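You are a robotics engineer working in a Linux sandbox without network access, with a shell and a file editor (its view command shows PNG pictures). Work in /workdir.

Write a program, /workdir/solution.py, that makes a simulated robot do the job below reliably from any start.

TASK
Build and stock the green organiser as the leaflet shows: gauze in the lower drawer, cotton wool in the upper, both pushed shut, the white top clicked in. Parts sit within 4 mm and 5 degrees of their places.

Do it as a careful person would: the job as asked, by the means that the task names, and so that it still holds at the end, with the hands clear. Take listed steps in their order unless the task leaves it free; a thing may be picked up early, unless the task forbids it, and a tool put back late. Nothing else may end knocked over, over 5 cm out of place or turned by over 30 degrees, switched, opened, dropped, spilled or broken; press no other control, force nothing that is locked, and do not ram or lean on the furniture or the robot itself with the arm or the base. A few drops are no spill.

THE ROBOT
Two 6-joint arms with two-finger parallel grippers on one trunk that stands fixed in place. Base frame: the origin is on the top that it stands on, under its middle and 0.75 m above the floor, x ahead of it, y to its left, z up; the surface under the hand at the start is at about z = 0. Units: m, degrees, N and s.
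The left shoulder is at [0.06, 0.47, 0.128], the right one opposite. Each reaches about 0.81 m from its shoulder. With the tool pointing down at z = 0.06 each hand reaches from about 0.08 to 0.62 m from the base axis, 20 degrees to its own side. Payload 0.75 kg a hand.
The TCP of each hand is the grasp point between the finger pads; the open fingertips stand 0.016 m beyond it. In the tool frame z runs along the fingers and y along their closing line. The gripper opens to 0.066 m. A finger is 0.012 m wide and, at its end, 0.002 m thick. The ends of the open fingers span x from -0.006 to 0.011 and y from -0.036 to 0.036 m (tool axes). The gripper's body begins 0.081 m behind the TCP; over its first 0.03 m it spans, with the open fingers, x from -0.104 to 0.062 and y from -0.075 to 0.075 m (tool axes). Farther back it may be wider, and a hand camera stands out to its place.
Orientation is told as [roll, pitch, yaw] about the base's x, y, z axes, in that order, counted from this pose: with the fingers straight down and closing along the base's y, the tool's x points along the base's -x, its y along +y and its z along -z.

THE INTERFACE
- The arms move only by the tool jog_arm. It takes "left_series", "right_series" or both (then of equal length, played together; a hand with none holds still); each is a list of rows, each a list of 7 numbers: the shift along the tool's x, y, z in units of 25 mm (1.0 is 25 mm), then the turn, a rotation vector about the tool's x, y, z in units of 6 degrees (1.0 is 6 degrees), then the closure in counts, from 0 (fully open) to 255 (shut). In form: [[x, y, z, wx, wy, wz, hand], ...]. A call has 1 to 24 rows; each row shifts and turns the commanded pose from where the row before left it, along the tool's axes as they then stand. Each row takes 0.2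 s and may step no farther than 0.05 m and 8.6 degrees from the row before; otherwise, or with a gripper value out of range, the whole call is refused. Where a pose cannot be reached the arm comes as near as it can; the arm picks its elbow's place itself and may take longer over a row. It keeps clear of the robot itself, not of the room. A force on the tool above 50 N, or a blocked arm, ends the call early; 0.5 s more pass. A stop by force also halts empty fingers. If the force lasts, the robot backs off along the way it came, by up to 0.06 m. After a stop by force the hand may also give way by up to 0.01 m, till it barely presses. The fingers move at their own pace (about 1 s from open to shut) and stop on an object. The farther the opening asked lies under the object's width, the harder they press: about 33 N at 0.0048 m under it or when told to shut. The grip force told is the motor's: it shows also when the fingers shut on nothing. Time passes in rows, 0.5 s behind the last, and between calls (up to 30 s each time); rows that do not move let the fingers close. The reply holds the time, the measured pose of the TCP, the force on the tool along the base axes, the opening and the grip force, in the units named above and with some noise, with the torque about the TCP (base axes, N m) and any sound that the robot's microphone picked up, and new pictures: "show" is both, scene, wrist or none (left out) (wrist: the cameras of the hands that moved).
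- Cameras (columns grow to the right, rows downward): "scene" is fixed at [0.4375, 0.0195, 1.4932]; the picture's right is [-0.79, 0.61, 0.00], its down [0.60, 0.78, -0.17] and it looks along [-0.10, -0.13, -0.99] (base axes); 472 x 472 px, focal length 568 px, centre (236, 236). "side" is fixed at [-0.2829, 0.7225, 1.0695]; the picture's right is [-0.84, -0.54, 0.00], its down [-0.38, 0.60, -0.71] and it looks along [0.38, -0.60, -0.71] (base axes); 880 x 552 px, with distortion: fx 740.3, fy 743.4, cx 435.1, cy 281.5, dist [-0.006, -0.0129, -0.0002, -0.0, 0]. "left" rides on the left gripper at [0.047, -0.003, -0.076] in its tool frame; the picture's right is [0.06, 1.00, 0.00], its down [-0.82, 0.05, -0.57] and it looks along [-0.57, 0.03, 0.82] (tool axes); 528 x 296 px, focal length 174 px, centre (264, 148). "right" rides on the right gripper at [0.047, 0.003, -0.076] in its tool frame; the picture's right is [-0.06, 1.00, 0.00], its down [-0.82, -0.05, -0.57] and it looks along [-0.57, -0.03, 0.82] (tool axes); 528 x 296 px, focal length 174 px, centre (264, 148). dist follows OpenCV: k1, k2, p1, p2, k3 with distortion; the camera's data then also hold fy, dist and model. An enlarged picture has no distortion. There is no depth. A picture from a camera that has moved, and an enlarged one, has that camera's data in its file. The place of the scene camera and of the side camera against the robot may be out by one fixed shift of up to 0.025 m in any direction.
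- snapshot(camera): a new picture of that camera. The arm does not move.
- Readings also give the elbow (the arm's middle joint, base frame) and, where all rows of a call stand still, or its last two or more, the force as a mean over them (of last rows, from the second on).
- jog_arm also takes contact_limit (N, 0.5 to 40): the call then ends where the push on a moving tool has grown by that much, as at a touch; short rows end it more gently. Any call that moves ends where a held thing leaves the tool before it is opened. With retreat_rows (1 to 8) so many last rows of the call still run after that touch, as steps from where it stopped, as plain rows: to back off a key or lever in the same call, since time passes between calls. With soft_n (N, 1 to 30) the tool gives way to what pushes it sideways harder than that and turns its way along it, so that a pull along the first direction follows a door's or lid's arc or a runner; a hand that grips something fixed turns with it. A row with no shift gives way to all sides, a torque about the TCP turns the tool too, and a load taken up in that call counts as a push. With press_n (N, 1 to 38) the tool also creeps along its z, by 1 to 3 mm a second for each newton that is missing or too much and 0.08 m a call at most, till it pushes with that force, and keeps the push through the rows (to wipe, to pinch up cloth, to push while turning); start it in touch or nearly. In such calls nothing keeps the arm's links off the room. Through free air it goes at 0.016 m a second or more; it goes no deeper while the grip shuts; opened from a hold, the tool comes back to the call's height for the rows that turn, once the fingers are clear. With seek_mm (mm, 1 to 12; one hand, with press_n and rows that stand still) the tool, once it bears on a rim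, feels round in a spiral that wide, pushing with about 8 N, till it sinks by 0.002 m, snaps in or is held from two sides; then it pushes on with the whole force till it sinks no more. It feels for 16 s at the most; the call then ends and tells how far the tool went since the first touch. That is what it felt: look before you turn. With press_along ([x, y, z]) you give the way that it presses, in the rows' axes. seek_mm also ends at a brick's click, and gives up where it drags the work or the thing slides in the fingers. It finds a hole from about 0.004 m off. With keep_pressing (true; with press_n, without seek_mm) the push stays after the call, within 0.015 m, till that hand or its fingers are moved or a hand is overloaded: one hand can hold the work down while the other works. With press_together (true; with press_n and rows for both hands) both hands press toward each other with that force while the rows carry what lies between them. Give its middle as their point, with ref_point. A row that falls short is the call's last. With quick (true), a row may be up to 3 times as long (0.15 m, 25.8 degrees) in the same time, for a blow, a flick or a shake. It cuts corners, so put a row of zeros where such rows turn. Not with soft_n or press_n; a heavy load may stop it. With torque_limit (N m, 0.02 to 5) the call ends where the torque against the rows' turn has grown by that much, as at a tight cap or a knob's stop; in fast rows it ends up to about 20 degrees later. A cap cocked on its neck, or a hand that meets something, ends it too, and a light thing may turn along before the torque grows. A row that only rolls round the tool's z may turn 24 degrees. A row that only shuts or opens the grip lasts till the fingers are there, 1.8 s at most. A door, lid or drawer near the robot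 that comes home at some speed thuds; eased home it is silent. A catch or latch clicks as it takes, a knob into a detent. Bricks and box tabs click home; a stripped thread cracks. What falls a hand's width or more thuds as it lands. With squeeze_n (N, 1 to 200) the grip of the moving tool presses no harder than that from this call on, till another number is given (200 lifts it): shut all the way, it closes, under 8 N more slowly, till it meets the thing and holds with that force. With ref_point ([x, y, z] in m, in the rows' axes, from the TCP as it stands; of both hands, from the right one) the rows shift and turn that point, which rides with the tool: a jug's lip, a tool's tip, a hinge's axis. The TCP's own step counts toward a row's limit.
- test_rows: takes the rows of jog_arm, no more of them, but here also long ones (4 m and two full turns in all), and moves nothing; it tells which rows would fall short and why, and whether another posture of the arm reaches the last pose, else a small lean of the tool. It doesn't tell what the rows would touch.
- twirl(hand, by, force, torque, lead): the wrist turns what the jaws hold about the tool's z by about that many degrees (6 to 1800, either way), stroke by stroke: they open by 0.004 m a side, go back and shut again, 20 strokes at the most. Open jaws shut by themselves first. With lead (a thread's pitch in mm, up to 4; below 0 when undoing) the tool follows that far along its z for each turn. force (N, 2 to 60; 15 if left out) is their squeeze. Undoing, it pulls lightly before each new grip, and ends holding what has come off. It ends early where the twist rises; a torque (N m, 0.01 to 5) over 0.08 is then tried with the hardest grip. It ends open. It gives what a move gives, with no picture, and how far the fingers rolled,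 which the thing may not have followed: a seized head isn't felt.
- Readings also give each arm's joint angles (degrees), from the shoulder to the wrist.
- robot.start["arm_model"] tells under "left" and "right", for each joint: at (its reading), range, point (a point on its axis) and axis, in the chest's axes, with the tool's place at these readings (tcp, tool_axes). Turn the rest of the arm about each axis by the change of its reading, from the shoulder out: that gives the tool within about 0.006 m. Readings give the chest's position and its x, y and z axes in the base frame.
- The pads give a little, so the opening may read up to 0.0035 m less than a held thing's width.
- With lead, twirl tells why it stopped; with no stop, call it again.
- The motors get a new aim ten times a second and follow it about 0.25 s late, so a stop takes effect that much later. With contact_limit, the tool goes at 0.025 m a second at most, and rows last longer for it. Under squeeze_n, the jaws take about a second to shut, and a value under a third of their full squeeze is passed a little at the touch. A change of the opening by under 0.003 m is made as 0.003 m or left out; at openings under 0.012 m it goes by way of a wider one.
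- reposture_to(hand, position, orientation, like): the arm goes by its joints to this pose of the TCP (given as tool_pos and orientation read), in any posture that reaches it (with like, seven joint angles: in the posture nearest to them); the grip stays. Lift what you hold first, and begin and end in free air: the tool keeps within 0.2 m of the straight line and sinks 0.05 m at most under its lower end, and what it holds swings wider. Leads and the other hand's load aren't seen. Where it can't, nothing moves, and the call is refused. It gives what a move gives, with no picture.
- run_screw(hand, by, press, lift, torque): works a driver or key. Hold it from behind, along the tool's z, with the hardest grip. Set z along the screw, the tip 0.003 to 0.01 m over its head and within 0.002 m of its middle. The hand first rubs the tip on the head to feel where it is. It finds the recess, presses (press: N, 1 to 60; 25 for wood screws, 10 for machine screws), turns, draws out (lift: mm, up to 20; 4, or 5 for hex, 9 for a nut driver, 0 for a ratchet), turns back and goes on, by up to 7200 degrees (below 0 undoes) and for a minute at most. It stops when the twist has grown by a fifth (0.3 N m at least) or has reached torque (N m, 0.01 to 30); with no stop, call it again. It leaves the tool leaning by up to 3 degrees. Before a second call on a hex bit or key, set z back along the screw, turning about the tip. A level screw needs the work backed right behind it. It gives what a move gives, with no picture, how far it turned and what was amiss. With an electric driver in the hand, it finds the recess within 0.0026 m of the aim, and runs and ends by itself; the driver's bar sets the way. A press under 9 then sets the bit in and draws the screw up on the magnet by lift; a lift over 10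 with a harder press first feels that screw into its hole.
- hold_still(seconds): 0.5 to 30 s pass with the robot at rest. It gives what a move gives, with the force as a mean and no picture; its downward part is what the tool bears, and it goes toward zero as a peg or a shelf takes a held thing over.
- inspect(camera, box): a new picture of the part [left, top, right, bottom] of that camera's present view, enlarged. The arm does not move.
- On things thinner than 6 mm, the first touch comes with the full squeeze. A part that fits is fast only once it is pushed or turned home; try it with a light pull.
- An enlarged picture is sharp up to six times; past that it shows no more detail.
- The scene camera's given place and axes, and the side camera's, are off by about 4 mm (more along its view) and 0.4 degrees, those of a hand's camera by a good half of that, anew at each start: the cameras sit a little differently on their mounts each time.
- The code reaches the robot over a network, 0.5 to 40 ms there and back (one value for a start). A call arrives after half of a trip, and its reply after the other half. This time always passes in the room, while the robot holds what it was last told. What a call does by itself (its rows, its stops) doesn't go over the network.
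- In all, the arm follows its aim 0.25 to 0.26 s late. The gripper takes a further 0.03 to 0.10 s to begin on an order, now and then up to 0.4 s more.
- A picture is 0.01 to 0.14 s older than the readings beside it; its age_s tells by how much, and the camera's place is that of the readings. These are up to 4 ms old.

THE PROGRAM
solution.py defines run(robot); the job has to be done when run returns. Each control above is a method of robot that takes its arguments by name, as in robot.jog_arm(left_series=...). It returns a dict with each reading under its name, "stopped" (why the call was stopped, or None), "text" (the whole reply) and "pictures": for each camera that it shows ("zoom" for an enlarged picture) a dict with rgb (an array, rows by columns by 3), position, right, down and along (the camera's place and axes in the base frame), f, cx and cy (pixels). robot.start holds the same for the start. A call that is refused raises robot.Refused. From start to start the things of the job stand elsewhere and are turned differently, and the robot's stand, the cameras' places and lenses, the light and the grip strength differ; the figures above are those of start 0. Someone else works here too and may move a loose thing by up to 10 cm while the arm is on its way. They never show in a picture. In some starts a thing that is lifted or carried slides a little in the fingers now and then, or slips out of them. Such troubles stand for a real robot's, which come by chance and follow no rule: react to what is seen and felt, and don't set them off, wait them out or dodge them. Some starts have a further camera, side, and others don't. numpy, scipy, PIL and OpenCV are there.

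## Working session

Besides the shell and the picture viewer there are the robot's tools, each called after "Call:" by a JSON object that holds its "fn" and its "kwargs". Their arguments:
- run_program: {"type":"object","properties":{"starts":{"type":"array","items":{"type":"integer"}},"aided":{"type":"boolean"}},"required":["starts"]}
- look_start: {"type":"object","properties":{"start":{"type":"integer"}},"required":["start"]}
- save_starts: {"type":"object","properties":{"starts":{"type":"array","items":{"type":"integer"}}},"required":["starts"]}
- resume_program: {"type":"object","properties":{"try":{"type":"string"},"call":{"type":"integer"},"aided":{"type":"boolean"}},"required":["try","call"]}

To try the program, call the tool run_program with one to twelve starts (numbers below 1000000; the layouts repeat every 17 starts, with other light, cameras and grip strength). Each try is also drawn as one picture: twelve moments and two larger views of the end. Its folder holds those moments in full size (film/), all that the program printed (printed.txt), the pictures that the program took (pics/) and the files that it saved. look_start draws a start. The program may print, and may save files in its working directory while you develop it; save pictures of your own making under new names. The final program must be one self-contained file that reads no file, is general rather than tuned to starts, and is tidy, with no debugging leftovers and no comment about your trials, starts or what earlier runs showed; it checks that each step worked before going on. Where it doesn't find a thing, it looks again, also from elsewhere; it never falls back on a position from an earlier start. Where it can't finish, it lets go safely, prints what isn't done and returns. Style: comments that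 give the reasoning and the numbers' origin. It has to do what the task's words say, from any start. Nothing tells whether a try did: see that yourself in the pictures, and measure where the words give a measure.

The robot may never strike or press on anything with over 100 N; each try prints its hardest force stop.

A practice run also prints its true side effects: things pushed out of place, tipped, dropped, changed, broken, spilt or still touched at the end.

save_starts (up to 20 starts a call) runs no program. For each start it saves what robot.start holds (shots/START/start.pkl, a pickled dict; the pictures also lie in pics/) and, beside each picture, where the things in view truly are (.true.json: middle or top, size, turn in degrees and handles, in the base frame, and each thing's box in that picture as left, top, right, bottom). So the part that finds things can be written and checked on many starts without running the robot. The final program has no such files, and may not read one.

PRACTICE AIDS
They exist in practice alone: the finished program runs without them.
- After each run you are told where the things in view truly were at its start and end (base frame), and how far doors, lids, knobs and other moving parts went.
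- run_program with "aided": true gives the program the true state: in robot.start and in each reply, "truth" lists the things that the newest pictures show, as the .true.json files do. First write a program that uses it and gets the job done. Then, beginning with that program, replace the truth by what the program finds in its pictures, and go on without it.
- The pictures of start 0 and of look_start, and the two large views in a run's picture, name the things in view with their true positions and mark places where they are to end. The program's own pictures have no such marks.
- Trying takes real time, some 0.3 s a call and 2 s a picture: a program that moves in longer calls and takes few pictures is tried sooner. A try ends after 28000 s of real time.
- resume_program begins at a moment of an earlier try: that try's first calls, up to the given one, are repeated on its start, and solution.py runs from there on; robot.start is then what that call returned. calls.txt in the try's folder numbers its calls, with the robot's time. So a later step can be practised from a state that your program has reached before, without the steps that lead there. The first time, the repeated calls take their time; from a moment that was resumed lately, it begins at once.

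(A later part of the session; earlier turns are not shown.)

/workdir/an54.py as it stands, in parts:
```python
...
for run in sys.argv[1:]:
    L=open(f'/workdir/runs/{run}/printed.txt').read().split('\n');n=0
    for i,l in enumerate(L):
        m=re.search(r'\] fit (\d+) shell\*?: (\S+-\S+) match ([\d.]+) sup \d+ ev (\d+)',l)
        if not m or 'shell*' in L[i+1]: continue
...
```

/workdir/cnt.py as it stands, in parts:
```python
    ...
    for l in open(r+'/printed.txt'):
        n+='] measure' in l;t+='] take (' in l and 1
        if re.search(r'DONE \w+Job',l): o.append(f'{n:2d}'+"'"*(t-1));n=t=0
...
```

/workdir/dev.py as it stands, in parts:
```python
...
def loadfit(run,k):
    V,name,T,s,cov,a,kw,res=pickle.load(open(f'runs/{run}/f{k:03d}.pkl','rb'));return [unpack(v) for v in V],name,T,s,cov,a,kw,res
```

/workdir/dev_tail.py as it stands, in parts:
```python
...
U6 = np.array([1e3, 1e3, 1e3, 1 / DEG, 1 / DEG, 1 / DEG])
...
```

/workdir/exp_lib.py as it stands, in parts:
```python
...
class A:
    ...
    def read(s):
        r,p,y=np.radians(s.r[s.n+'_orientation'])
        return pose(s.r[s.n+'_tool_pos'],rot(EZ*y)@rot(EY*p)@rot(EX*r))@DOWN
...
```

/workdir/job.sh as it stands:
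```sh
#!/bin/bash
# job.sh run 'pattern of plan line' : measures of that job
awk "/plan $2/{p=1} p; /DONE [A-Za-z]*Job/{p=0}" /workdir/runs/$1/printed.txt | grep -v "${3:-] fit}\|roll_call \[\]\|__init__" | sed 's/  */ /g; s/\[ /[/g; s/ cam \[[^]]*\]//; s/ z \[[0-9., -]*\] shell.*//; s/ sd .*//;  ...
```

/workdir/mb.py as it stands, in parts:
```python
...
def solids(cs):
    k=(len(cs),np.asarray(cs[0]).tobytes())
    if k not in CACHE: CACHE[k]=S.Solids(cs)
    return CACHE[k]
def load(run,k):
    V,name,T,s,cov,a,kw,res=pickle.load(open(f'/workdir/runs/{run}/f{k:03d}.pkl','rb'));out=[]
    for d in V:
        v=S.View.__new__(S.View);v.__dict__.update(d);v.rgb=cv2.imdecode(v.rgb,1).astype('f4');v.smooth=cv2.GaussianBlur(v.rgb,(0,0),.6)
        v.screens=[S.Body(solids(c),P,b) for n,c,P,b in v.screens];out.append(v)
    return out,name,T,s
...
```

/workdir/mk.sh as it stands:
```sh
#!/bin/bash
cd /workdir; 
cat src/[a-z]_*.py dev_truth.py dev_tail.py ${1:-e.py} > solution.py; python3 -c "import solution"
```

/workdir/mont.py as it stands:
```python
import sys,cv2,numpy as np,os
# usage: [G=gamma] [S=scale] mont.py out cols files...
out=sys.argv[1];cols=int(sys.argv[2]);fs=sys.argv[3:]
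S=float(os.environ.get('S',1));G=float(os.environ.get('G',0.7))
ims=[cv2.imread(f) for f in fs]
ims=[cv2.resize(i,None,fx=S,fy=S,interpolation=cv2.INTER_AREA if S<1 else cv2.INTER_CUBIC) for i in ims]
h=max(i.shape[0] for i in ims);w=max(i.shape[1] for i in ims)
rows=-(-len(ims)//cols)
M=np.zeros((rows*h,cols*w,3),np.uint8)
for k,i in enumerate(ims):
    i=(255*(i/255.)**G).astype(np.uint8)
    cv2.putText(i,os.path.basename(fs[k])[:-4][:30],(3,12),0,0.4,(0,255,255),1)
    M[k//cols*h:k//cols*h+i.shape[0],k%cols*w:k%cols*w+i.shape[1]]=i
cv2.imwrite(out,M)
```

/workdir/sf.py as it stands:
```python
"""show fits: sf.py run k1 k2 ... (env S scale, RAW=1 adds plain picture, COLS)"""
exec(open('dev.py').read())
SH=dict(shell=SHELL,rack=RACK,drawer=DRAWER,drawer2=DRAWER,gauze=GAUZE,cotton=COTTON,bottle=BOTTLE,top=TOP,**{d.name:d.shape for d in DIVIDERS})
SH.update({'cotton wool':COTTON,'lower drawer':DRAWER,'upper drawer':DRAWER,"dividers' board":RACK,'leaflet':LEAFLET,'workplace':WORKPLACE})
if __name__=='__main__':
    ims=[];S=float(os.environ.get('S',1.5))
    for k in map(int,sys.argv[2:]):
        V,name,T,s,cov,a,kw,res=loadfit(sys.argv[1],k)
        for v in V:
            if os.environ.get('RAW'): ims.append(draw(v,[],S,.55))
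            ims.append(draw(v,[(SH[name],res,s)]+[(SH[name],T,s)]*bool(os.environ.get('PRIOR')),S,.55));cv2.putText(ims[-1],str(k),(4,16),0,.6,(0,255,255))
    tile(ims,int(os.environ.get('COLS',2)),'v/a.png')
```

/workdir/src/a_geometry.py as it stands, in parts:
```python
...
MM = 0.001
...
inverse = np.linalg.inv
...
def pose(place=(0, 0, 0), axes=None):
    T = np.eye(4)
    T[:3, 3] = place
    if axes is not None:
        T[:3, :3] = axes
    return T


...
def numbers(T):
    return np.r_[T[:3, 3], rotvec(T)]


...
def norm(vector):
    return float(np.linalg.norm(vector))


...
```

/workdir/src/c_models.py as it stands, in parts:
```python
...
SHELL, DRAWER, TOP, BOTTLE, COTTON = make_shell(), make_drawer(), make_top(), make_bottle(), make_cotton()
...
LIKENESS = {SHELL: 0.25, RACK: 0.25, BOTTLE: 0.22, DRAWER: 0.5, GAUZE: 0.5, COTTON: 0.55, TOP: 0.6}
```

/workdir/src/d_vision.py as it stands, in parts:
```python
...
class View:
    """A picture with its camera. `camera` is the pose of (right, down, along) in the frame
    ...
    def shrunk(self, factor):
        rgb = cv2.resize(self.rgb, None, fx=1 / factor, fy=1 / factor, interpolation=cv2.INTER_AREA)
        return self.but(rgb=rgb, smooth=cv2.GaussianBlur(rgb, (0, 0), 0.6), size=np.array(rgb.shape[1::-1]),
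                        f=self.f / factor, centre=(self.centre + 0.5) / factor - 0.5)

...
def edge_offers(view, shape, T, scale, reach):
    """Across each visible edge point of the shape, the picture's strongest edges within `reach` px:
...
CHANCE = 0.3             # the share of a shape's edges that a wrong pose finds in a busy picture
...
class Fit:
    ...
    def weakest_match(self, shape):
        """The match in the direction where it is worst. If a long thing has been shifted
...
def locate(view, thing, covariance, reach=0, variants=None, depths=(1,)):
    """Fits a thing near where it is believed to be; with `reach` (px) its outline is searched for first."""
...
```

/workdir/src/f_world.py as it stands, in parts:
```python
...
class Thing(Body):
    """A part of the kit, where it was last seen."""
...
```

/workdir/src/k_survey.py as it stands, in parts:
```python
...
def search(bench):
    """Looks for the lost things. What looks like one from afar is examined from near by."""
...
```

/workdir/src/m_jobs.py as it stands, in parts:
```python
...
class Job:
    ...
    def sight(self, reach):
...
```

View /workdir/v/a.png

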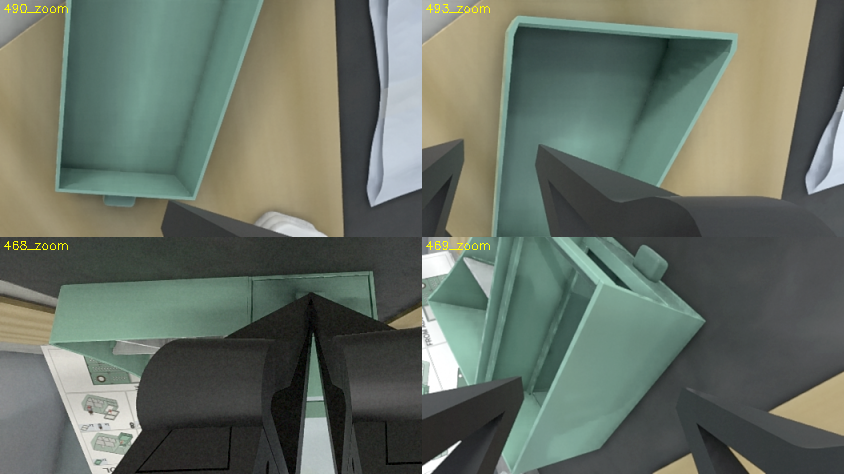

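```bash
cd /workdir && cat dev.py | cut -c1-220; cat src/f_world.py; grep -n "LIKENESS\s*=" -A3 src/*.py; grep -n "def swivelled" -A5 src/*.py
```

```text
import pickle,sys,time,glob,json,os
for f in sorted(glob.glob('/workdir/src/[a-z]_*.py')): exec(compile(open(f).read(),f,'exec'))
np.set_printoptions(precision=2,suppress=True,linewidth=200)
U6=np.array([1e3,1e3,1e3,1/DEG,1/DEG,1/DEG])
def draw(view,items,S=2,G=0.7,r=5):
    im=(255*(np.clip(view.rgb[:,:,::-1],0,255)/255)**G).astype('u1');im=cv2.resize(im,None,fx=S,fy=S,interpolation=cv2.INTER_CUBIC)
    for k,(shape,T,s) in enumerate(items):
        i,px,n=view.edges(shape,T,s)
        for p in px: cv2.circle(im,tuple(np.round(((p+.5)*S-.5)*8).astype(int)),r,[(0,0,255),(255,0,255),(0,200,255),(255,80,0)][k%4],-1,cv2.LINE_AA,3)
    return im
def tile(ims,cols,out):
    h=max(i.shape[0] for i in ims);w=max(i.shape[1] for i in ims);M=np.zeros((-(-len(ims)//cols)*h,cols*w,3),'u1')
    for k,i in enumerate(ims): M[k//cols*h:k//cols*h+i.shape[0],k%cols*w:k%cols*w+i.shape[1]]=i
    cv2.imwrite(out,M)
def read_pose(r,n):
    a,b,c=np.radians(r[n+'_orientation']);return pose(r[n+'_tool_pos'],rot(EZ*c)@rot(EY*b)@rot(EX*a))@DOWN
def unpack(d):
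    v=View.__new__(View);v.__dict__.update(d);v.rgb=cv2.imdecode(d['rgb'],1).astype('f4');v.smooth=cv2.GaussianBlur(v.rgb,(0,0),.6)
    v.screens=[]
    for n,c,T,b in d['screens']: B=Body(Solids(c),T,b);B.name=n;v.screens.append(B)
    return v
def loadfit(run,k):
    V,name,T,s,cov,a,kw,res=pickle.load(open(f'runs/{run}/f{k:03d}.pkl','rb'));return [unpack(v) for v in V],name,T,s,cov,a,kw,res


# --------------------------------------------------------------------------------------
# What stands around the arms
# --------------------------------------------------------------------------------------

@dataclass(eq=False)
class Body:
    solids: Solids
    pose: np.ndarray
    berth: float = 0.0            # extra room that it gets because its place is in doubt


class Thing(Body):
    """A part of the kit, where it was last seen."""

    def __init__(self, name, shape, T, scale, berth=0.0):
        self.name, self.shape, self.berth = name, shape, berth
        self.haunts = []          # poses at which to look first if it gets lost near them
        self.resize(T, scale)

    def resize(self, T, scale):
        self.solids, self.pose, self.scale = Solids([corners * scale for corners in self.shape.corner_sets]), T, scale

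    @property
    def corners(self):
        return apply(self.pose, self.solids.bounds)

    @property
    def centre(self):
        return apply(self.pose, self.solids.middle)

    def placed(self, T):
        other = copy.copy(self)
        other.pose = T
        return other

    def yawed(self, limit, step):
        return swivelled(self.pose, self.centre, EZ, range(-limit, limit + 1, step))

    def at(self, x=0.0, y=0.0, z=0.0):
        """A shift given in the model's mm."""
        return pose(np.array([x, y, z]) * MM * self.scale)


def meet(a, b, room=4 * MM):
    """Do two bodies come nearer than that?"""
    return a.solids.gaps(b.solids, (inverse(a.pose) @ b.pose)[None], room)[0] < room


# The workplace (mm). Its frame lies on the table under the shelf's near front corner, x along the shelf.
SHELF = box((-6, 492), (-168, 0), (369, 390))
MAT = box((17, 576), (204, 1027), (-0.5, 0))
SAMPLE = [box((415, 575), (425, 677), (0, 45)), box((415, 575), (581, 677), (45, 110))]   # a finished organiser
VERGE = box((-8, 17), (204, 1027), (-2, -1))   # bare table along the mat; only its colour counts
WORKPLACE = Shape([SHELF, MAT, *SAMPLE, VERGE], lambda x, y, z: "any" if z > 1 else "black" if x > 17 else "white", spacing=8)
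WORKPLACE.weight[WORKPLACE.points[:, 2] < -0.1 * MM] = 0
# To be kept off: the shelf with what stands on it, the sample with some room to spare, the two walls and the shelf's brackets.
FURNITURE = [solids_mm(SHELF, box((30, 492), (-168, -90), (390, 520)), box((50, 492), (-90, -15), (390, 440))),
             solids_mm(*[box((x, 576), (y, 690), (0, z)) for x, y, z in ((407, 415, 52), (407, 572, 118), (460, 415, 118))]),
             solids_mm(box((-300, 620), (-200, -168), (0, 700))), solids_mm(box((576, 620), (-200, 1200), (0, 700)))]
FURNITURE += [solids_mm([(x + d, y, z) for d in (-10, 10) for y, z in ((-168, 227), (-150, 227), (-168, 369), (-30, 369))])
              for x in (66, 397)]
LEAFLET = Shape([[(x + d, y, z) for y in (-209, 209) for x, z in ((0, 0), (149, 261)) for d in (0, 3)]], "white", spacing=8)
TABLE = solids_mm(box((-600, 1200), (-1200, 1200), (-200, 0)))
CLUTTER = 135 * MM       # no part of the kit is taller, even standing on a board
ANYWHERE = solids_mm(box((180, 800), (-600, 600), (0, 121)), box((0, 180), (-340, 340), (0, 121)))   # where parts may stand
WORK_AREA = (-0.03, 0.68), (-0.65, 0.62)
src/c_models.py:155:LIKENESS = {SHELL: 0.25, RACK: 0.25, BOTTLE: 0.22, DRAWER: 0.5, GAUZE: 0.5, COTTON: 0.55, TOP: 0.6}
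src/a_geometry.py:72:def swivelled(T, point, axis, degrees):
src/a_geometry.py-73-    """The pose turned by each of the angles about an axis through the point."""
src/a_geometry.py-74-    return [pose(point) @ turn(axis, angle * DEG) @ pose(-point) @ T for angle in degrees]
src/a_geometry.py-75-
src/a_geometry.py-76-
src/a_geometry.py-77-def apply(T, points):
```

```bash
cd /workdir && cat > an68.py <<'E'
"""lengthwise rivals in sight() fits"""
exec(open('sf.py').read().split("if __name__")[0])
import re
def evid(view,th,T):
    o=edge_offers(view,th.shape,T,th.scale,4)
    if not o: return 0.
    place,merit,weight,_=o
    return ((merit*np.exp(-.5*(place/2.5)**2)).max(1)-CHANCE)@weight
def rivals(view,th):
    stray=th.shape.roughness*view.f/norm(th.centre-view.camera[:3,3])
    if stray>1: view=view.shrunk(stray)
    ax=np.eye(3)[np.argmax(th.solids.high-th.solids.low)]
    ds=[d for d in range(-100,101,3) if abs(d)>12]
    e=[evid(view,th,th.pose@pose(ax*d*MM)) for d in ds]
    return evid(view,th,th.pose),max(e),ds[int(np.argmax(e))]
if __name__=='__main__':
  R={}
  for run in sorted(sum((glob.glob(f'runs/{r}_*') for r in sys.argv[1:]),[])):
    run=run[5:];L=open(f'runs/{run}/printed.txt').read().split('\n')
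    for i,l in enumerate(L):
        if '] take (' in l:
            fs=[int(m.group(1)) for x in L[max(0,i-4):i] if (m:=re.search(r'fit (\d+) ',x))][-2:]
            for n,k in enumerate(fs):
                V,name,T,s,cov,a,kw,res=loadfit(run,k);th=Thing(name,SH[name],res,s)
                if th.shape not in LIKENESS or len(V)>1: continue
                t=time.time();e0,e1,d=rivals(V[0],th)
                R.setdefault((name.split()[-1],n),[]).append((round(e1/max(e0,1),2),round(e0),d,round(Fit(res,s,view=V[0]).weakest_match(th.shape),2),run,k))
  for k,v in sorted(R.items()): print(k,len(v),'weak',np.percentile([x[3] for x in v],[0,10,50]),sorted(v)[-3:])
  print(time.time()-t)
E
python3 an68.py 026 027 030 032 | sed 's/np.float64//g'
cat > an69.py <<'E'
exec(open('an68.py').read().split("if __name__=='__main__':\n  R")[0])
from PIL import Image
for n,k in((490,154),(493,155)):
    V,name,T,s,cov,a,kw,res=loadfit('032_start189',k)
    f=f'runs/031_start189/pics/{n:03d}_zoom';p=dict(json.load(open(f+'.json')),rgb=np.array(Image.open(f+'.png').convert('RGB')))
    v=View(p,V[0].camera,V[0].screens);th=Thing(name,DRAWER,T if n==490 else fit.pose,s);fit=locate(v,th,cov,30 if n==490 else 0);th.pose=fit.pose
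    print(n,fit.match,fit.evidence,fit.weakest_match(DRAWER),rivals(v,th),numbers(inverse(T)@fit.pose)*U6)
E
python3 an69.py
```

```text
('bottle', 0) 50 weak [0.6  0.69 0.78] [((0.65), 78, 17, (0.81), '030_start182', 117), ((0.65), 95, 17, (0.68), '027_start157', 192), ((0.69), 82, 17, (0.75), '026_start114', 259)]
('bottle', 1) 50 weak [0.6  0.66 0.76] [((0.64), 97, 17, (0.62), '030_start175', 196), ((0.65), 98, -19, (0.75), '032_start189', 182), ((0.67), 91, 20, (0.68), '027_start164', 180)]
('drawer', 0) 69 weak [0.63 0.69 0.78] [((0.82), 165, 14, (0.72), '026_start143', 114), ((0.83), 118, 14, (0.74), '027_start159', 119), ((0.83), 157, -13, (0.78), '030_start185', 141)]
('drawer', 1) 69 weak [0.6  0.72 0.78] [((0.95), 72, -28, (0.78), '030_start177', 130), ((0.97), 84, -31, (0.76), '026_start141', 172), ((0.97), 111, 14, (0.83), '027_start164', 105)]
('gauze', 0) 45 weak [0.75 0.86 0.93] [((0.73), 49, 17, (0.85), '032_start193', 114), ((0.75), 46, 14, (0.93), '026_start108', 122), ((0.76), 55, -13, (0.76), '030_start185', 169)]
('gauze', 1) 45 weak [0.79 0.87 0.91] [((0.76), 46, 29, (0.91), '032_start193', 115), ((0.76), 47, 14, (0.92), '026_start108', 123), ((0.78), 55, -13, (0.79), '030_start185', 170)]
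('shell', 0) 3 weak [0.78 0.78 0.79] [((0.61), 306, -13, (0.79), '027_start168', 151), ((0.77), 413, -13, (0.82), '030_start185', 166), ((0.78), 346, -13, (0.78), '030_start182', 114)]
('shell', 1) 3 weak [0.77 0.78 0.81] [((0.78), 138, -55, (0.77), '027_start168', 152), ((0.86), 232, -13, (0.81), '030_start185', 167), ((0.9), 264, -13, (0.82), '030_start182', 115)]
('top', 0) 36 weak [0.52 0.53 0.63] [((0.76), 103, -79, (0.55), '026_start108', 208), ((0.82), 68, 80, (0.67), '027_start168', 213), ((0.89), 101, 80, (0.71), '030_start185', 229)]
('top', 1) 36 weak [0.51 0.52 0.59] [((0.79), 78, 80, (0.72), '027_start168', 214), ((0.84), 99, -76, (0.55), '026_start145', 183), ((0.88), 101, 80, (0.72), '030_start185', 230)]
('wool', 0) 33 weak [0.43 0.54 0.6 ] [((0.63), 41, -13, (0.59), '032_start189', 173), ((0.67), 39, 14, (0.56), '027_start156', 165), ((0.71), 36, -13, (0.58), '032_start193', 172)]
('wool', 1) 33 weak [0.37 0.45 0.62] [((0.64), 39, -13, (0.63), '027_start164', 172), ((0.66), 38, 14, (0.65), '030_start175', 189), ((0.74), 34, 17, (0.65), '027_start156', 166)]
0.2731144428253174
490 0.8487871696134874 129.62390290579492 0.8101186601047329 (np.float64(136.16943739692593), np.float64(91.19532246546774), -55) [ 0.3  -1.87 -1.25  0.78 -0.58 -0.08]
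493 0.15658108896255282 -18.218117132696534 0.08943254619721445 (np.float64(27.74479643888858), np.float64(92.37769859221783), -73) [ 0.66 -3.68 -2.07  0.61 -0.71  0.08]
```

```bash
cd /workdir && for r in 193 188; do cat runs/031_start$r/printed.txt; head -c 600 runs/031_start$r/calls.txt; ls runs/031_start$r/pics | grep png | sed 's/_zoom.png//' | awk '$1>340 && $1<520' | tr '\n' ' '; echo; done
```

```text
lower drawer: the lower drawer does not go in
bottle: the shell is not where it should be
The organiser is built and stocked.
1 0.1 s inspect
2 5.2 s jog_arm
3 10.2 s jog_arm
4 15.0 s jog_arm
5 15.0 s inspect
6 19.5 s inspect
7 31.8 s jog_arm
8 31.8 s inspect
9 36.3 s jog_arm
10 39.6 s jog_arm
11 39.6 s inspect
12 45.7 s jog_arm
13 45.7 s inspect
14 50.0 s jog_arm
15 50.0 s inspect
16 56.3 s jog_arm
17 61.2 s jog_arm
18 61.2 s inspect
19 67.5 s jog_arm
20 67.6 s inspect
21 71.2 s jog_arm
22 71.2 s inspect
23 77.6 s jog_arm
24 79.6 s jog_arm
25 84.1 s jog_arm
26 84.1 s inspect
27 88.7 s jog_arm
28 88.8 s inspect
29 92.7 s jog_arm
30 96.9 s jog_arm
31 101.1 s jog_arm
32 105.2 s jog_arm
33 105.2 s inspect
34 109.3 s jog344 345 346 347 351 352 353 354 356 359 363 366 380 388 390 410 413 425 426 428 429 430 431 433 434 435 436 446 447 448 449 451 452 453 455 458 459 460 461 469 470 471 472 474 475 476 477 479 480 481 482 485 486 487 488 490 491 492 494 498 499 500 501 503 504 505 506 508 511 512 514 515 516 517 519 
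lower drawer: the shell has moved
lower drawer: the shell has moved
The organiser is built and stocked.
1 0.1 s inspect
2 6.2 s jog_arm
3 10.6 s jog_arm
4 10.6 s inspect
5 16.2 s inspect
6 28.4 s jog_arm
7 28.4 s inspect
8 31.8 s jog_arm
9 31.8 s inspect
10 37.4 s jog_arm
11 41.9 s jog_arm
12 41.9 s inspect
13 47.4 s jog_arm
14 47.4 s inspect
15 51.9 s jog_arm
16 51.9 s inspect
17 57.5 s jog_arm
18 61.8 s jog_arm
19 66.1 s jog_arm
20 66.1 s inspect
21 72.0 s jog_arm
22 76.5 s jog_arm
23 76.5 s inspect
24 81.9 s jog_arm
25 84.4 s jog_arm
26 87.6 s jog_arm
27 87.6 s inspect
28 91.5 s jog_arm
29 93.8 s jog_arm
30 93.8 s inspect
31 97.8 s jog_arm
32 101.7 s jog_arm
33 105.7 s jog_arm
34 105.7 s insp341 343 344 345 346 356 357 358 360 364 365 366 367 369 373 376 392 393 395 396 397 398 401 402 403 404 408 409 410 411 413 414 415 416 418 419 420 421 423 424 425 426 433 434 435 437 440 443 444 446 447 448 449 451 452 453 454 458 459 460 461 464 465 466 467 469 470 471 472 482 483 484 485 488 491 492 494 495 496 498 501 502 503 504 507 508 509 510 512 513 514 515 519 
```

```bash
cd /workdir && P=runs/031_start193/pics; S=0.6 python3 mont.py v/a.png 4 $(for n in 410 413 428 430 431 435 448 451 460 471 476 481 487 490 500 505; do echo $P/${n}_zoom.png; done)
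```

```text
(no output)
```

View /workdir/v/a.png

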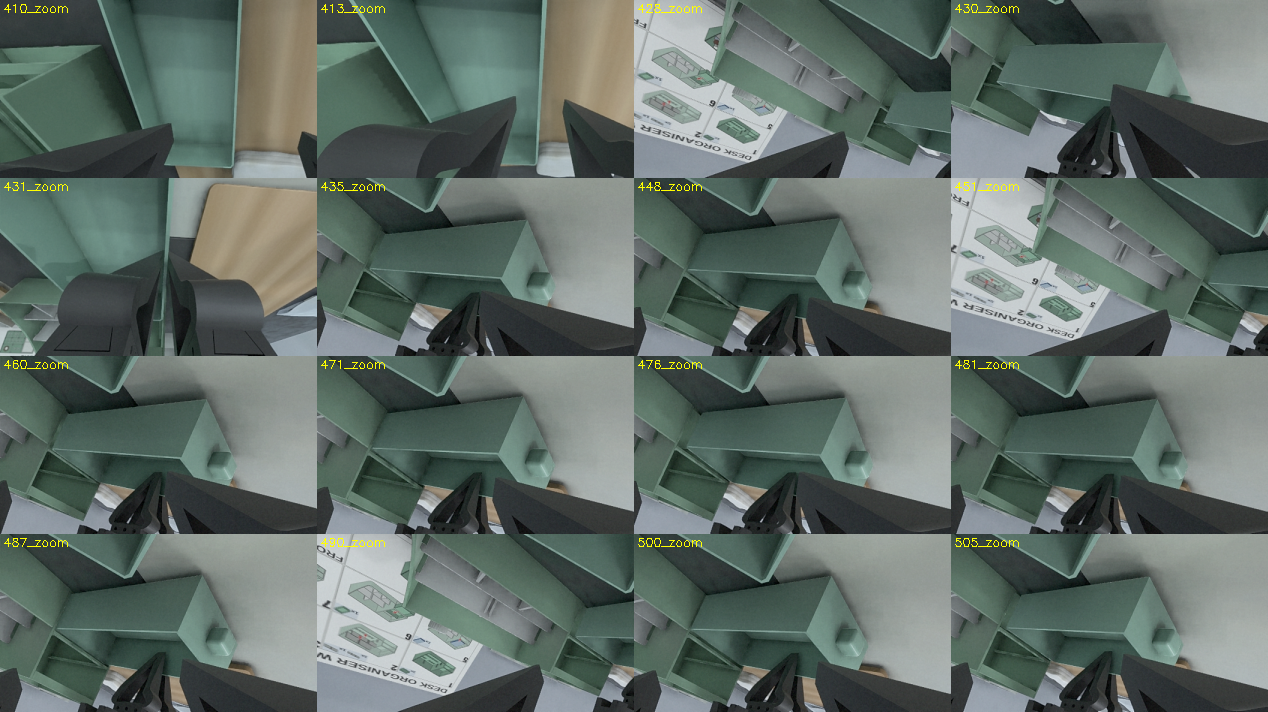

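```bash
cd /workdir && P=runs/031_start193/pics; S=0.75 python3 mont.py v/a.png 3 $(for n in 356 359 363 366 380 388 390 508 511; do echo $P/${n}_zoom.png; done)
```

```text
(no output)
```

View /workdir/v/a.png

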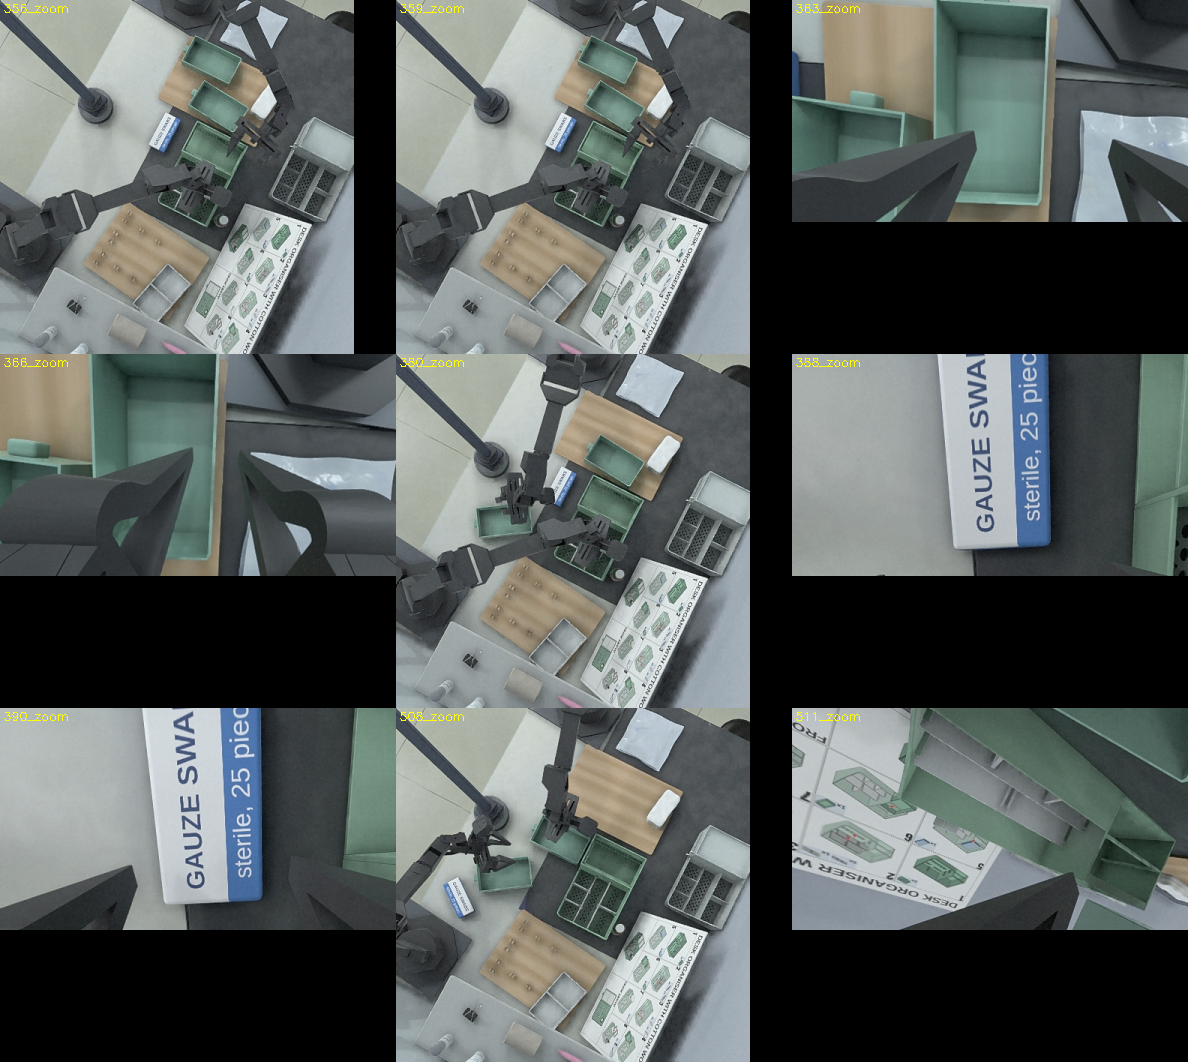

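```bash
cd /workdir && cat > scenes.sh <<'E'
#!/bin/bash
# scenes.sh run first last : whole scene pictures
python3 - "$@" <<'P'
import sys,glob,json
for f in sorted(glob.glob(f'/workdir/runs/{sys.argv[1]}/pics/*_zoom.json'),key=lambda f:int(f.split('/')[-1].split('_')[0])):
    n=int(f.split('/')[-1].split('_')[0]);d=json.load(open(f))
    if int(sys.argv[2])<=n<=int(sys.argv[3]) and d['position'][2]>1 and d['f']<800: print(f[:-4]+'png')
P
E
chmod +x scenes.sh; ./scenes.sh 031_start193 509 2000 | xargs -n1 basename | tr '\n' ' '; S=0.62 python3 mont.py v/a.png 4 $(./scenes.sh 031_start193 509 2000)
```

```text
586_zoom.png 633_zoom.png 706_zoom.png 740_zoom.png 777_zoom.png 791_zoom.png 839_zoom.png 842_zoom.png 
```

View /workdir/v/a.png

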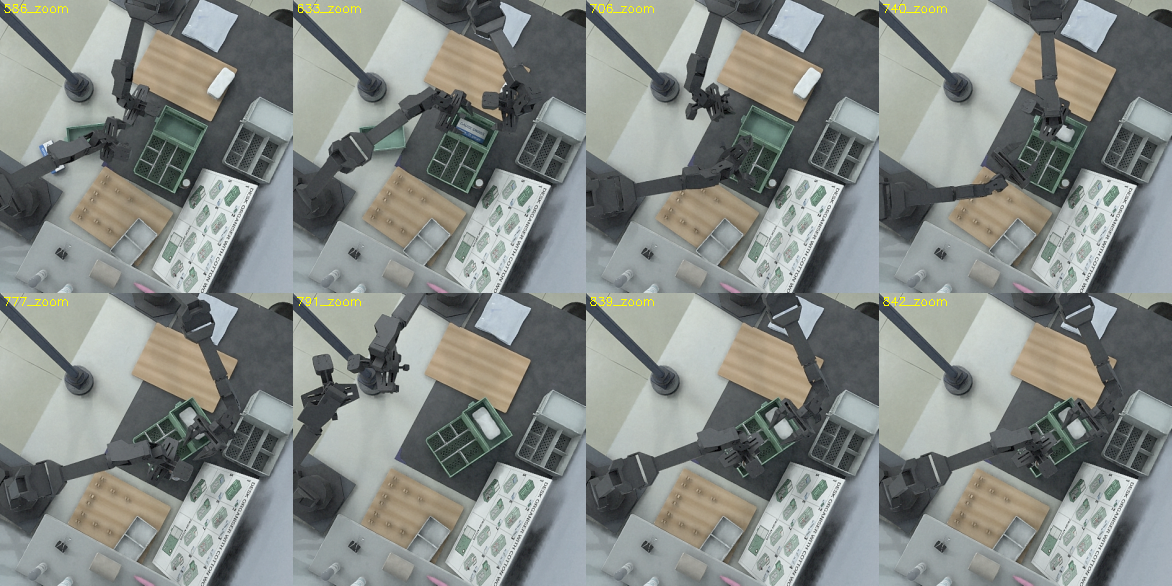

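```bash
cd /workdir && P=runs/031_start193/pics; sed -n 740,778p runs/031_start193/calls.txt | awk '{printf "%s:%s:%s ",$1,$2,substr($4,1,3)}'; S=0.75 python3 mont.py v/a.png 3 $(ls $P/7[4-7]*.png | sed -n 2,10p | head -n -1)
```

```text
740:1184.4:jog 741:1184.4:ins 742:1189.5:jog 743:1192.1:jog 744:1196.2:jog 745:1200.4:jog 746:1207.8:jog 747:1211.5:jog 748:1215.0:jog 749:1218.6:jog 750:1218.6:ins 751:1218.6:ins 752:1219.1:ins 753:1219.1:ins 754:1221.6:jog 755:1223.1:jog 756:1223.1:ins 757:1223.2:ins 758:1223.6:ins 759:1223.7:ins 760:1225.8:jog 761:1225.8:ins 762:1225.9:ins 763:1226.4:ins 764:1226.4:ins 765:1232.0:jog 766:1232.0:ins 767:1232.0:ins 768:1232.5:ins 769:1232.5:ins 770:1234.6:jog 771:1234.6:ins 772:1234.6:ins 773:1235.1:ins 774:1235.1:ins 775:1237.2:jog 776:1238.2:jog 777:1239.1:jog 778:1240.2:jog 
```

View /workdir/v/a.png

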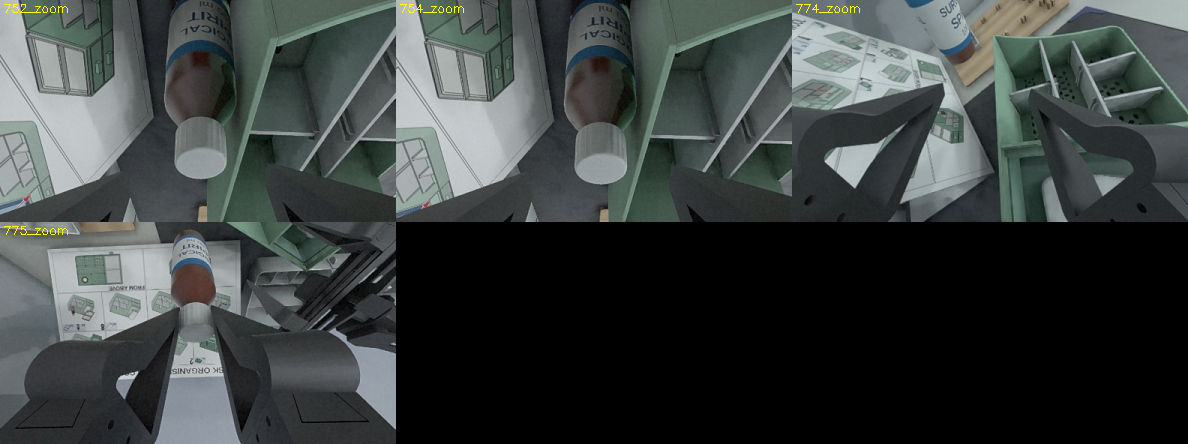

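```bash
cd /workdir && cat src/g_arm.py
```

```text
# --------------------------------------------------------------------------------------
# Moving an arm. Postures and poses are the true ones, that is, the readings plus the joints' offsets.
# --------------------------------------------------------------------------------------

ROW_TIME, MAX_ROWS = 0.2, 23   # a call's 24th row is kept for settling
ROW_UNITS = np.repeat([25 * MM, 6 * DEG], 3)
FULL_OPENING = 66 * MM
EMPTY = 0.7 * MM         # the thinnest wall reads more than twice this in the grip
FRICTION = np.array([0.12, 0.62, 0.45, 0.03, 0.2, 0.2]) * DEG   # how far each joint trails its aim
STIFFNESS = np.array([43, 265, 227, 78, 37, 10])                # N m per radian by which a joint is held off its aim
SCATTER = 0.12 * DEG     # a joint sticks and slips, so each of its moves ends about this far off
FREE = 14 * MM           # room kept on the way through open air
BACK = shift(z=-35 * MM)   # along the tool: takes the fingertips off what they held


@dataclass
class Hand:
    opening: float = FULL_OPENING
    load: Thing = None
    grip: np.ndarray = None       # the load's pose in the tool frame
    source: np.ndarray = None     # the load's poses just above where it was taken, and there


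class Arm:
    def __init__(self, bench, name):
        self.bench, self.name = bench, name
        start = bench.robot.start
        self.chain = Chain(start["arm_model"][name], np.array(start["chest position"]))
        self.hand, self.closure = Hand(), 0
        self.offsets = np.zeros(6)
        self.take_readings(start)
        self.given_mount = inverse(self.read_tool) @ given_camera(start["pictures"][name])
        self.mount = self.given_mount
        self.berth = 15 * MM      # till the offsets are known
        self.forget_command()

    def take_readings(self, reply):
        roll, pitch, yaw = np.radians(reply[self.name + "_orientation"])
        self.read_tool = pose(reply[self.name + "_tool_pos"], rot(EZ * yaw) @ rot(EY * pitch) @ rot(EX * roll)) @ DOWN
        self.hand.opening = max(reply[self.name + "_gripper_width"], 0.0)
        load = self.hand.load
        if load and self.hand.opening < EMPTY:
            self.hand.load = None
            self.bench.lose(load)
        elif load:
            load.pose = self.tool @ self.hand.grip

    def forget_command(self):
        """At the start, after a stop and after rows that fell short, the robot's aim is about where the tool is."""
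        self.command, self.droop = self.read_tool, np.zeros(6)

    @property
    def joints(self):
        return self.chain.joints(self.read_tool) + self.offsets

    @property
    def tool(self):
        return self.chain.tool(self.joints)

    @property
    def other(self):
        return next(arm for arm in self.bench.arms if arm is not self)

    def strain(self, q):
        return strain(q - self.offsets)

    # ---- room

    def parts(self, postures, hand):
        upper, fore, tool = self.chain.frames(np.atleast_2d(postures))
        parts = [(UPPER_ARM, upper), (FOREARM, fore), (OUTRIGGER, tool), (PALM, tool), (fingers(round(hand.opening / MM)), tool)]
        return parts + ([(hand.load.solids, tool @ hand.grip)] if hand.load else [])

    def bodies(self, postures=None, hand=None, berth=0.0):
        parts = self.parts(self.joints if postures is None else postures, hand or Hand(self.hand.opening))
        return [Body(solids, T, berth + self.berth) for solids, poses in parts for T in poses]

    def obstacles(self):
        return self.bench.bodies() + self.other.bodies(berth=6 * MM)

    def clearance(self, postures, hand, obstacles, enough=FREE):
        """For each posture, the least room around the arm and its load, up to `enough`."""
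        parts = self.parts(postures, hand)
        least = FOREARM.gaps(OUTRIGGER, inverse(parts[1][1]) @ parts[2][1], 1 * MM) + enough - 1 * MM
        for body in obstacles:
            if body is not hand.load:
                back, berth = inverse(body.pose), math.hypot(body.berth, self.berth)
                for solids, poses in parts[1:] if body.solids is PEDESTAL else parts:
                    least = np.minimum(least, body.solids.gaps(solids, back @ poses, enough + berth) - berth)
        return least

    def is_free(self, postures, obstacles, hand=None):
        return self.clearance(postures, hand or self.hand, obstacles) > FREE - 0.1 * MM

    # ---- rows

    def jog(self, rows, **options):
        reply = self.bench.call("jog_arm", **{self.name + "_series": rows}, **options)
        if reply["stopped"] or "out of reach" in reply["text"]:
            self.forget_command()
        return reply

    def follow(self, postures, in_air=True, may_stop=True):
        """One row for each posture and one to settle. Each joint's aim leads it by its friction and droop."""
        start, here, side, rows = self.joints, self.joints, np.zeros(6), []
        trust = np.where(np.abs(postures[-1] - here) > 4 * DEG, 0.7, 0.3)
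        for q in (*postures, postures[-1]):
            moves = np.abs(q - here) > 0.04 * DEG
            here, side = np.where(moves, q, here), np.where(moves, np.sign(q - here), side)
            aim = self.chain.tool(here - self.offsets + self.droop + side * FRICTION)
            step = numbers(inverse(self.command) @ aim)
            step /= max(1, norm(step[:3]) / (49 * MM), norm(step[3:]) / (8.4 * DEG))   # the longest row allowed
            rows.append([*map(float, step / ROW_UNITS), self.closure])
            self.command = self.command @ small(step)
        reply = self.jog(rows)
        if reply["stopped"] and may_stop:
            self.back_off([start, *postures])
            raise Setback(f"the {self.name} arm was {reply['stopped']}")
        if in_air:
            self.droop += trust * np.abs(side) * np.clip(here - self.joints, -1.5 * DEG, 1.5 * DEG)
        return reply

    def back_off(self, postures):
        """Goes back the way it came, and from now on keeps farther from the furniture that was near."""
        here = self.joints
        for body in self.bench.fixtures[1:]:
            body.berth += 5 * MM * (not self.is_free(here, [body])[0])
        self.follow(postures[max(sweep(postures, here).argmin() - 1, 0)::-1], in_air=False, may_stop=False)

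    def swing(self, goal):
        """Straight through joint space, easing in and out."""
        start = self.joints
        tools = self.chain.tool(np.linspace(start, goal, 11))
        pace = np.max([np.divide(gap(a, b), (34 * MM, 6 * DEG)) for a, b in zip(tools, tools[1:])]) * 10
        calls = math.ceil(pace / (MAX_ROWS - 3) + 1e-9)
        for end in np.linspace(start, goal, calls + 1)[1:]:
            rows = np.arange(math.ceil(pace / calls) + 2)
            speed = np.minimum(np.minimum(rows + 1, rows[::-1] + 1), 3)
            self.follow(self.joints + np.outer(np.cumsum(speed) / speed.sum(), end - self.joints))

    def line(self, start, goal, step, turn_step=4 * DEG):
        distance, angle = gap(start, goal)
        count = max(1, math.ceil(max(distance / step, angle / turn_step)))
        return self.chain.joints(np.array([between(start, goal, (k + 1) / count) for k in range(count)]))

    def glide(self, *goals, speed=0.06, **options):
        """The tool goes along straight lines."""
        postures = np.vstack([self.line(a, b, speed * ROW_TIME) for a, b in zip((self.tool, *goals), goals)])
        for part in np.array_split(postures, math.ceil(len(postures) / MAX_ROWS)):
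            self.follow(part, **options)

    def steer(self, goal, points, gauge):
        """Corrects till the points (tool frame) are where the goal has them, by as few joints as will do.
        The gauge is a matrix that turns a miss into parts of what is allowed."""
        def misses(q):
            return ((apply(goal, points) - apply(self.chain.tool(q), points)) @ gauge).ravel()

        for _ in range(8):
            here, miss = self.joints, misses(self.joints)
            if np.abs(miss).max() < 1:
                return
            if sweep(here, self.chain.joints(goal)) > 12 * MM:
                self.glide(goal)
                continue
            rates = np.transpose([(miss - misses(here + 1e-4 * axis)) / 1e-4 for axis in np.eye(6)])
            choices = []
            for used in itertools.product((1, 0), repeat=6):
                change = np.linalg.lstsq(rates * used, miss, rcond=1e-3)[0]
                choices.append((norm(miss - rates @ change) ** 2 + norm(rates * used * SCATTER) ** 2, change))
            change = min(choices, key=lambda choice: choice[0])[1]
            if not change.any():
                return
            self.follow([here + change])

    def press(self, force):
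        """Leans the fingertips on what they touch and eases off again. Each joint's aim is moved by just
        what gives its share of the force, so that nothing is pushed sideways."""
        here = self.joints
        tips = apply_each(self.chain.tool(here + 1e-4 * np.eye(6)), TIP * EZ[None])[:, 0]
        torques = (tips - apply(self.tool, TIP * EZ)) @ force / 1e-4
        return self.follow(here + np.outer(np.r_[0.1:1:8j, 1, 1, 1:0:5j], torques / STIFFNESS), in_air=False)

    @contextmanager
    def venture(self):
        """Whatever is done within, a setback brings the tool straight back to where it is now."""
        start = self.tool
        try:
            yield
        except Setback:
            self.glide(start, speed=0.03, in_air=False)
            raise

    def set_opening(self, opening, **options):
        closure = round(255 * (1 - min(opening / FULL_OPENING, 1)))
        if closure != self.closure:
            self.closure = closure
            self.jog([[0.0] * 6 + [closure]], **options)

    def back_out(self, opening):
        self.hand.load = None
        self.set_opening(opening)
        self.glide(self.chain.eased(self.tool @ BACK), in_air=False)

    # ---- routes

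    def stations(self, count):
        """Random easy postures with the hand above the clutter."""
        random = self.bench.random
        places = self.chain.shoulder * (1, 1, 0) + random.uniform((-0.16, -0.5, CLUTTER + 0.04), (0.44, 0.5, 0.38), (count, 3))
        q = self.chain.joints(np.array([pose(p, rot(np.r_[random.normal(0, 0.35, 2), 0]) @ rot(EZ * random.uniform(-4, 4))) @ DOWN
                                        for p in places]))
        return q[self.strain(q) < 1]

    def travel(self, goal):
        if sweep(goal, self.joints) > 2 * MM:
            for q in Router(self, goal).route():
                self.swing(q)

    def travel_to_any(self, postures, reserved=()):
        """Goes to the first of the postures that is free, also of the reserved bodies, and within reach."""
        obstacles = self.obstacles() + list(reserved)
        free = (q for q in postures if self.strain(q) < np.inf and self.is_free(q, obstacles)[0])
        for q in itertools.islice(free, 3):
            try:
                return self.travel(q)
            except Setback:
                continue
        raise Setback(f"no free place for the {self.name} arm")

    def give_way(self, reserved):
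        """Leaves the reserved bodies' space, if it can with 50 mm to spare."""
        if not self.is_free(self.joints, reserved)[0]:
            stations = self.stations(800)
            room = self.clearance(stations, self.hand, reserved, 50 * MM)
            self.travel_to_any(stations[np.argsort(sweep(stations, self.joints) - 10 * room)], reserved)

    def viewpoints(self, target, distances, slants, count=800):
        """Postures that put the target into the upper half of the picture, which the fingers leave clear."""
        random = self.bench.random
        tools = [pose(target) @ turn(EZ, random.uniform(-math.pi, math.pi)) @ turn(EY, random.uniform(*slants) * DEG)
                 @ shift(z=random.uniform(*distances)) @ DOWN @ turn(EZ, random.uniform(-math.pi, math.pi))
                 @ turn(EX, -18 * DEG) @ inverse(self.mount) for _ in range(count)]
        q = self.chain.joints(np.array(tools))
        return q[self.strain(q) < 1]


class Router:
    """Finds postures for an arm to swing through; if it can, over the clutter, which may have been moved."""

    STEP = 12 * MM

    def __init__(self, arm, goal):
        self.arm, self.ends, obstacles = arm, np.array([arm.joints, goal]), arm.obstacles()
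        # What the arm seems to be in already is reckoned apart, or that would excuse it from clearing the rest.
        entered = [body for body in obstacles if arm.clearance(arm.joints, arm.hand, [body])[0] < 0]
        self.groups = [(group, arm.clearance(self.ends, arm.hand, group).clip((-np.inf, 0)) - 1.5 * MM)
                       for group in ([body for body in obstacles if body not in entered], *zip(entered))]
        self.growth, self.plenty = 0.06, FREE - 0.1 * MM

    def roomy(self, q):
        """Near a tight end, less room will do."""
        gain = self.growth * sweep(q[:, None], self.ends)
        return np.all([self.arm.clearance(q, self.arm.hand, group) >= (rooms + gain).min(1).clip(max=self.plenty)
                       for group, rooms in self.groups], axis=0)

    def passes(self, a, b):
        q = np.linspace(a, b, 3 + int(sweep(a, b) / self.STEP))
        return all(self.roomy(q[k::3]).all() for k in range(3))

    def raised(self, q):
        arm = self.arm
        lowest = min(apply(poses[0], solids.corners)[:, 2].min() for solids, poses in arm.parts(q, arm.hand)[2:])
        for rise in np.arange(arm.bench.table + CLUTTER + FREE - lowest, 10 * MM, -30 * MM):
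            higher = arm.chain.joints(shift(z=rise) @ arm.chain.tool(q))
            if arm.strain(higher) < np.inf and self.passes(q, higher):
                return [q, higher]
        return [q]

    def targets(self, routes):
        """Postures anywhere, and around the ends of the routes."""
        arm, random = self.arm, self.arm.bench.random
        tips = np.array([routes[k][-1] for k in random.integers(len(routes), size=30)])
        nudges = np.array([pose(step) for step in random.normal(0, 0.07, (len(tips), 3))])
        q = np.vstack([arm.stations(30), arm.chain.joints(nudges @ arm.chain.tool(tips)),
                       tips + random.normal(0, 20 * DEG, tips.shape) * random.integers(2, size=tips.shape)])
        return q[arm.strain(q) < np.inf]

    def grow(self, routes, targets):
        """Adds to the routes the nearest one's extension toward each target, as far as there is room. Returns these."""
        tips = np.array([route[-1] for route in routes])
        nearest = sweep(targets[:, None], tips).argmin(1)
        ends, going = tips[nearest], np.arange(len(targets))
        while len(going):
            parts = (np.arange(4) * self.STEP / (sweep(targets[going], ends[going])[:, None] + 1e-9)).clip(max=1)
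            q = ends[going, None] + parts[..., None] * (targets - ends)[going, None]
            steps = self.roomy(q[:, 1:].reshape(-1, 6)).reshape(-1, 3).cumprod(1).sum(1)
            ends[going] = q[np.arange(len(q)), steps]
            going = going[(steps == 3) & (parts[:, 3] < 1)]
        longer = [routes[k] + [end] for k, end in zip(nearest, ends)]
        routes += [route for route in longer if sweep(*route[-2:]) > MM]
        return longer

    def shortened(self, route):
        short, rest = route[:1], route[1:]
        while rest:
            k = next((k for k in range(len(rest) - 1, 0, -1) if self.passes(short[-1], rest[k])), 0)
            short, rest = short + [rest[k]], rest[k + 1:]
        return short

    def route(self):
        if sweep(*self.ends) < 0.1 and self.passes(*self.ends):
            return self.ends[1:]
        out, home = map(self.raised, self.ends)
        if self.passes(out[-1], home[-1]):
            return out[1:] + home[::-1]
        # Two trees of routes grow from the ends by turns, till they meet. Each round settles for less room.
        trees = [out, out[:1]], [home, home[:1]]
        for k, (self.growth, self.plenty) in enumerate(np.linspace((self.growth, self.plenty), (0, -0.7 * self.arm.berth), 40)):
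            grown = self.grow(trees[k % 2], self.targets(trees[k % 2]))
            answers = self.grow(trees[1 - k % 2], np.array([route[-1] for route in grown]))
            whole = [(a + b[-2::-1])[::(-1) ** k] for a, b in zip(grown, answers) if sweep(a[-1], b[-1]) < MM]
            if whole:
                return self.shortened(min(whole, key=lambda route: sweep(route[1:], route[:-1]).sum()))[1:]
        raise Setback(f"no free way for the {self.arm.name} arm")
```

```bash
cd /workdir && cat > al.py <<'E'
"""al.py run firstpic lastpic: calls with their picture numbers"""
import sys,glob,json
r=sys.argv[1];P=sorted(int(f.split('/')[-1].split('_')[0]) for f in glob.glob(f'runs/{r}/pics/*_zoom.json'));it=iter(P);p=0
for l in open(f'runs/{r}/calls.txt'):
    n,t,_,c=l.split()[:4]
    if c=='inspect': p=next(it,9999)
    if int(sys.argv[2])<=p<=int(sys.argv[3]):
        print(f'{n}:{t}'+(f' PIC{p}'+str([round(x,2) for x in json.load(open(f"runs/{r}/pics/{p:03d}_zoom.json"))["position"]]) if c=='inspect' else ''),end=' ')
E
python3 al.py 031_start193 740 777; echo; ./job.sh 032_start193 'BottleJob' | cut -c1-200 | head -14
```

```text
689:1039.7 PIC740[0.41, -0.19, 1.47] 690:1041.6 691:1048.8 692:1052.4 693:1056.9 694:1061.4 695:1065.8 696:1070.1 697:1072.7 698:1075.2 699:1077.1 700:1077.1 PIC752[0.55, -0.2, 0.19] 701:1078.2 702:1078.2 PIC754[0.55, -0.2, 0.19] 703:1079.8 704:1080.8 705:1081.7 706:1082.6 707:1088.2 708:1089.7 709:1091.2 710:1093.2 711:1105.5 712:1107.5 713:1111.8 714:1114.1 715:1115.7 716:1119.0 717:1122.9 718:1126.8 719:1130.8 720:1132.3 721:1132.3 PIC774[0.48, 0.04, 0.21] 722:1132.4 PIC775[0.4, -0.12, 0.29] 723:1137.7 724:1137.7 PIC777[0.41, -0.19, 1.47] 725:1141.4 726:1144.9 
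c620] plan BottleJob bottle right cost [0.91] z [-0. -0.5 -0.87]
c630] take ('width', 0.0231, 32.9) 14.5s
c641] [84.97 49.18 119.38 -3.01 0.17 179.69] ERR [0.56 -0.2 -0.4 ] yaw 23.7 tilt 1
c646] [81.65 46.86 69.8 0.14 -0.86 -179.79] ERR [0.99 -0.5 -1.68] yaw 23.2 tilt 1
c652] [80.03 47.65 74.8 1.29 0.18 179.22] ERR [0.17 -0.09 -1.1 ] yaw 23.2 tilt 1
c659] [81.21 47.83 15.09 -1.31 0.73 -179.92] ERR [0.49 -0.41 -1.72] yaw 23.1 tilt 1
c664] [77.7 47.84 8.74 -2.34 0.43 -179.68] ERR [-0.72 -0.37 -1.81] yaw 23.3 tilt 1
c676] [80.65 47.06 5.62 -0.06 0. -177.51] ERR [0.1 0.13 -2.27] yaw 23.5 tilt 1
c684] [82.08 47.15 1.49 0.09 0.04 -0. ] ERR [0.7 0.22 -0.88] yaw 25.0 tilt 0
c684] do DONE BottleJob bottle [0.67 0.33 0.84] 96.7s
```

```bash
cd /workdir && cat > e_peek.py <<'E'
def main(robot):
    for c in ('scene',):
        r = robot.robot.snapshot(camera=c)
        for t in r['truth']:
            if any(w in t['name'] for w in ('shell', 'spirit', 'green drawer')): print(t['name'], t['centre'], t['yaw'], t['tilt'])
    r = robot.start
    print({k: v for k, v in r.items() if k.endswith(('tool_pos', 'orientation', 'width'))})
    for c in ('left', 'right'): robot.robot.snapshot(camera=c)
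E
./mk.sh e_peek.py
```

```text
(no output)
```

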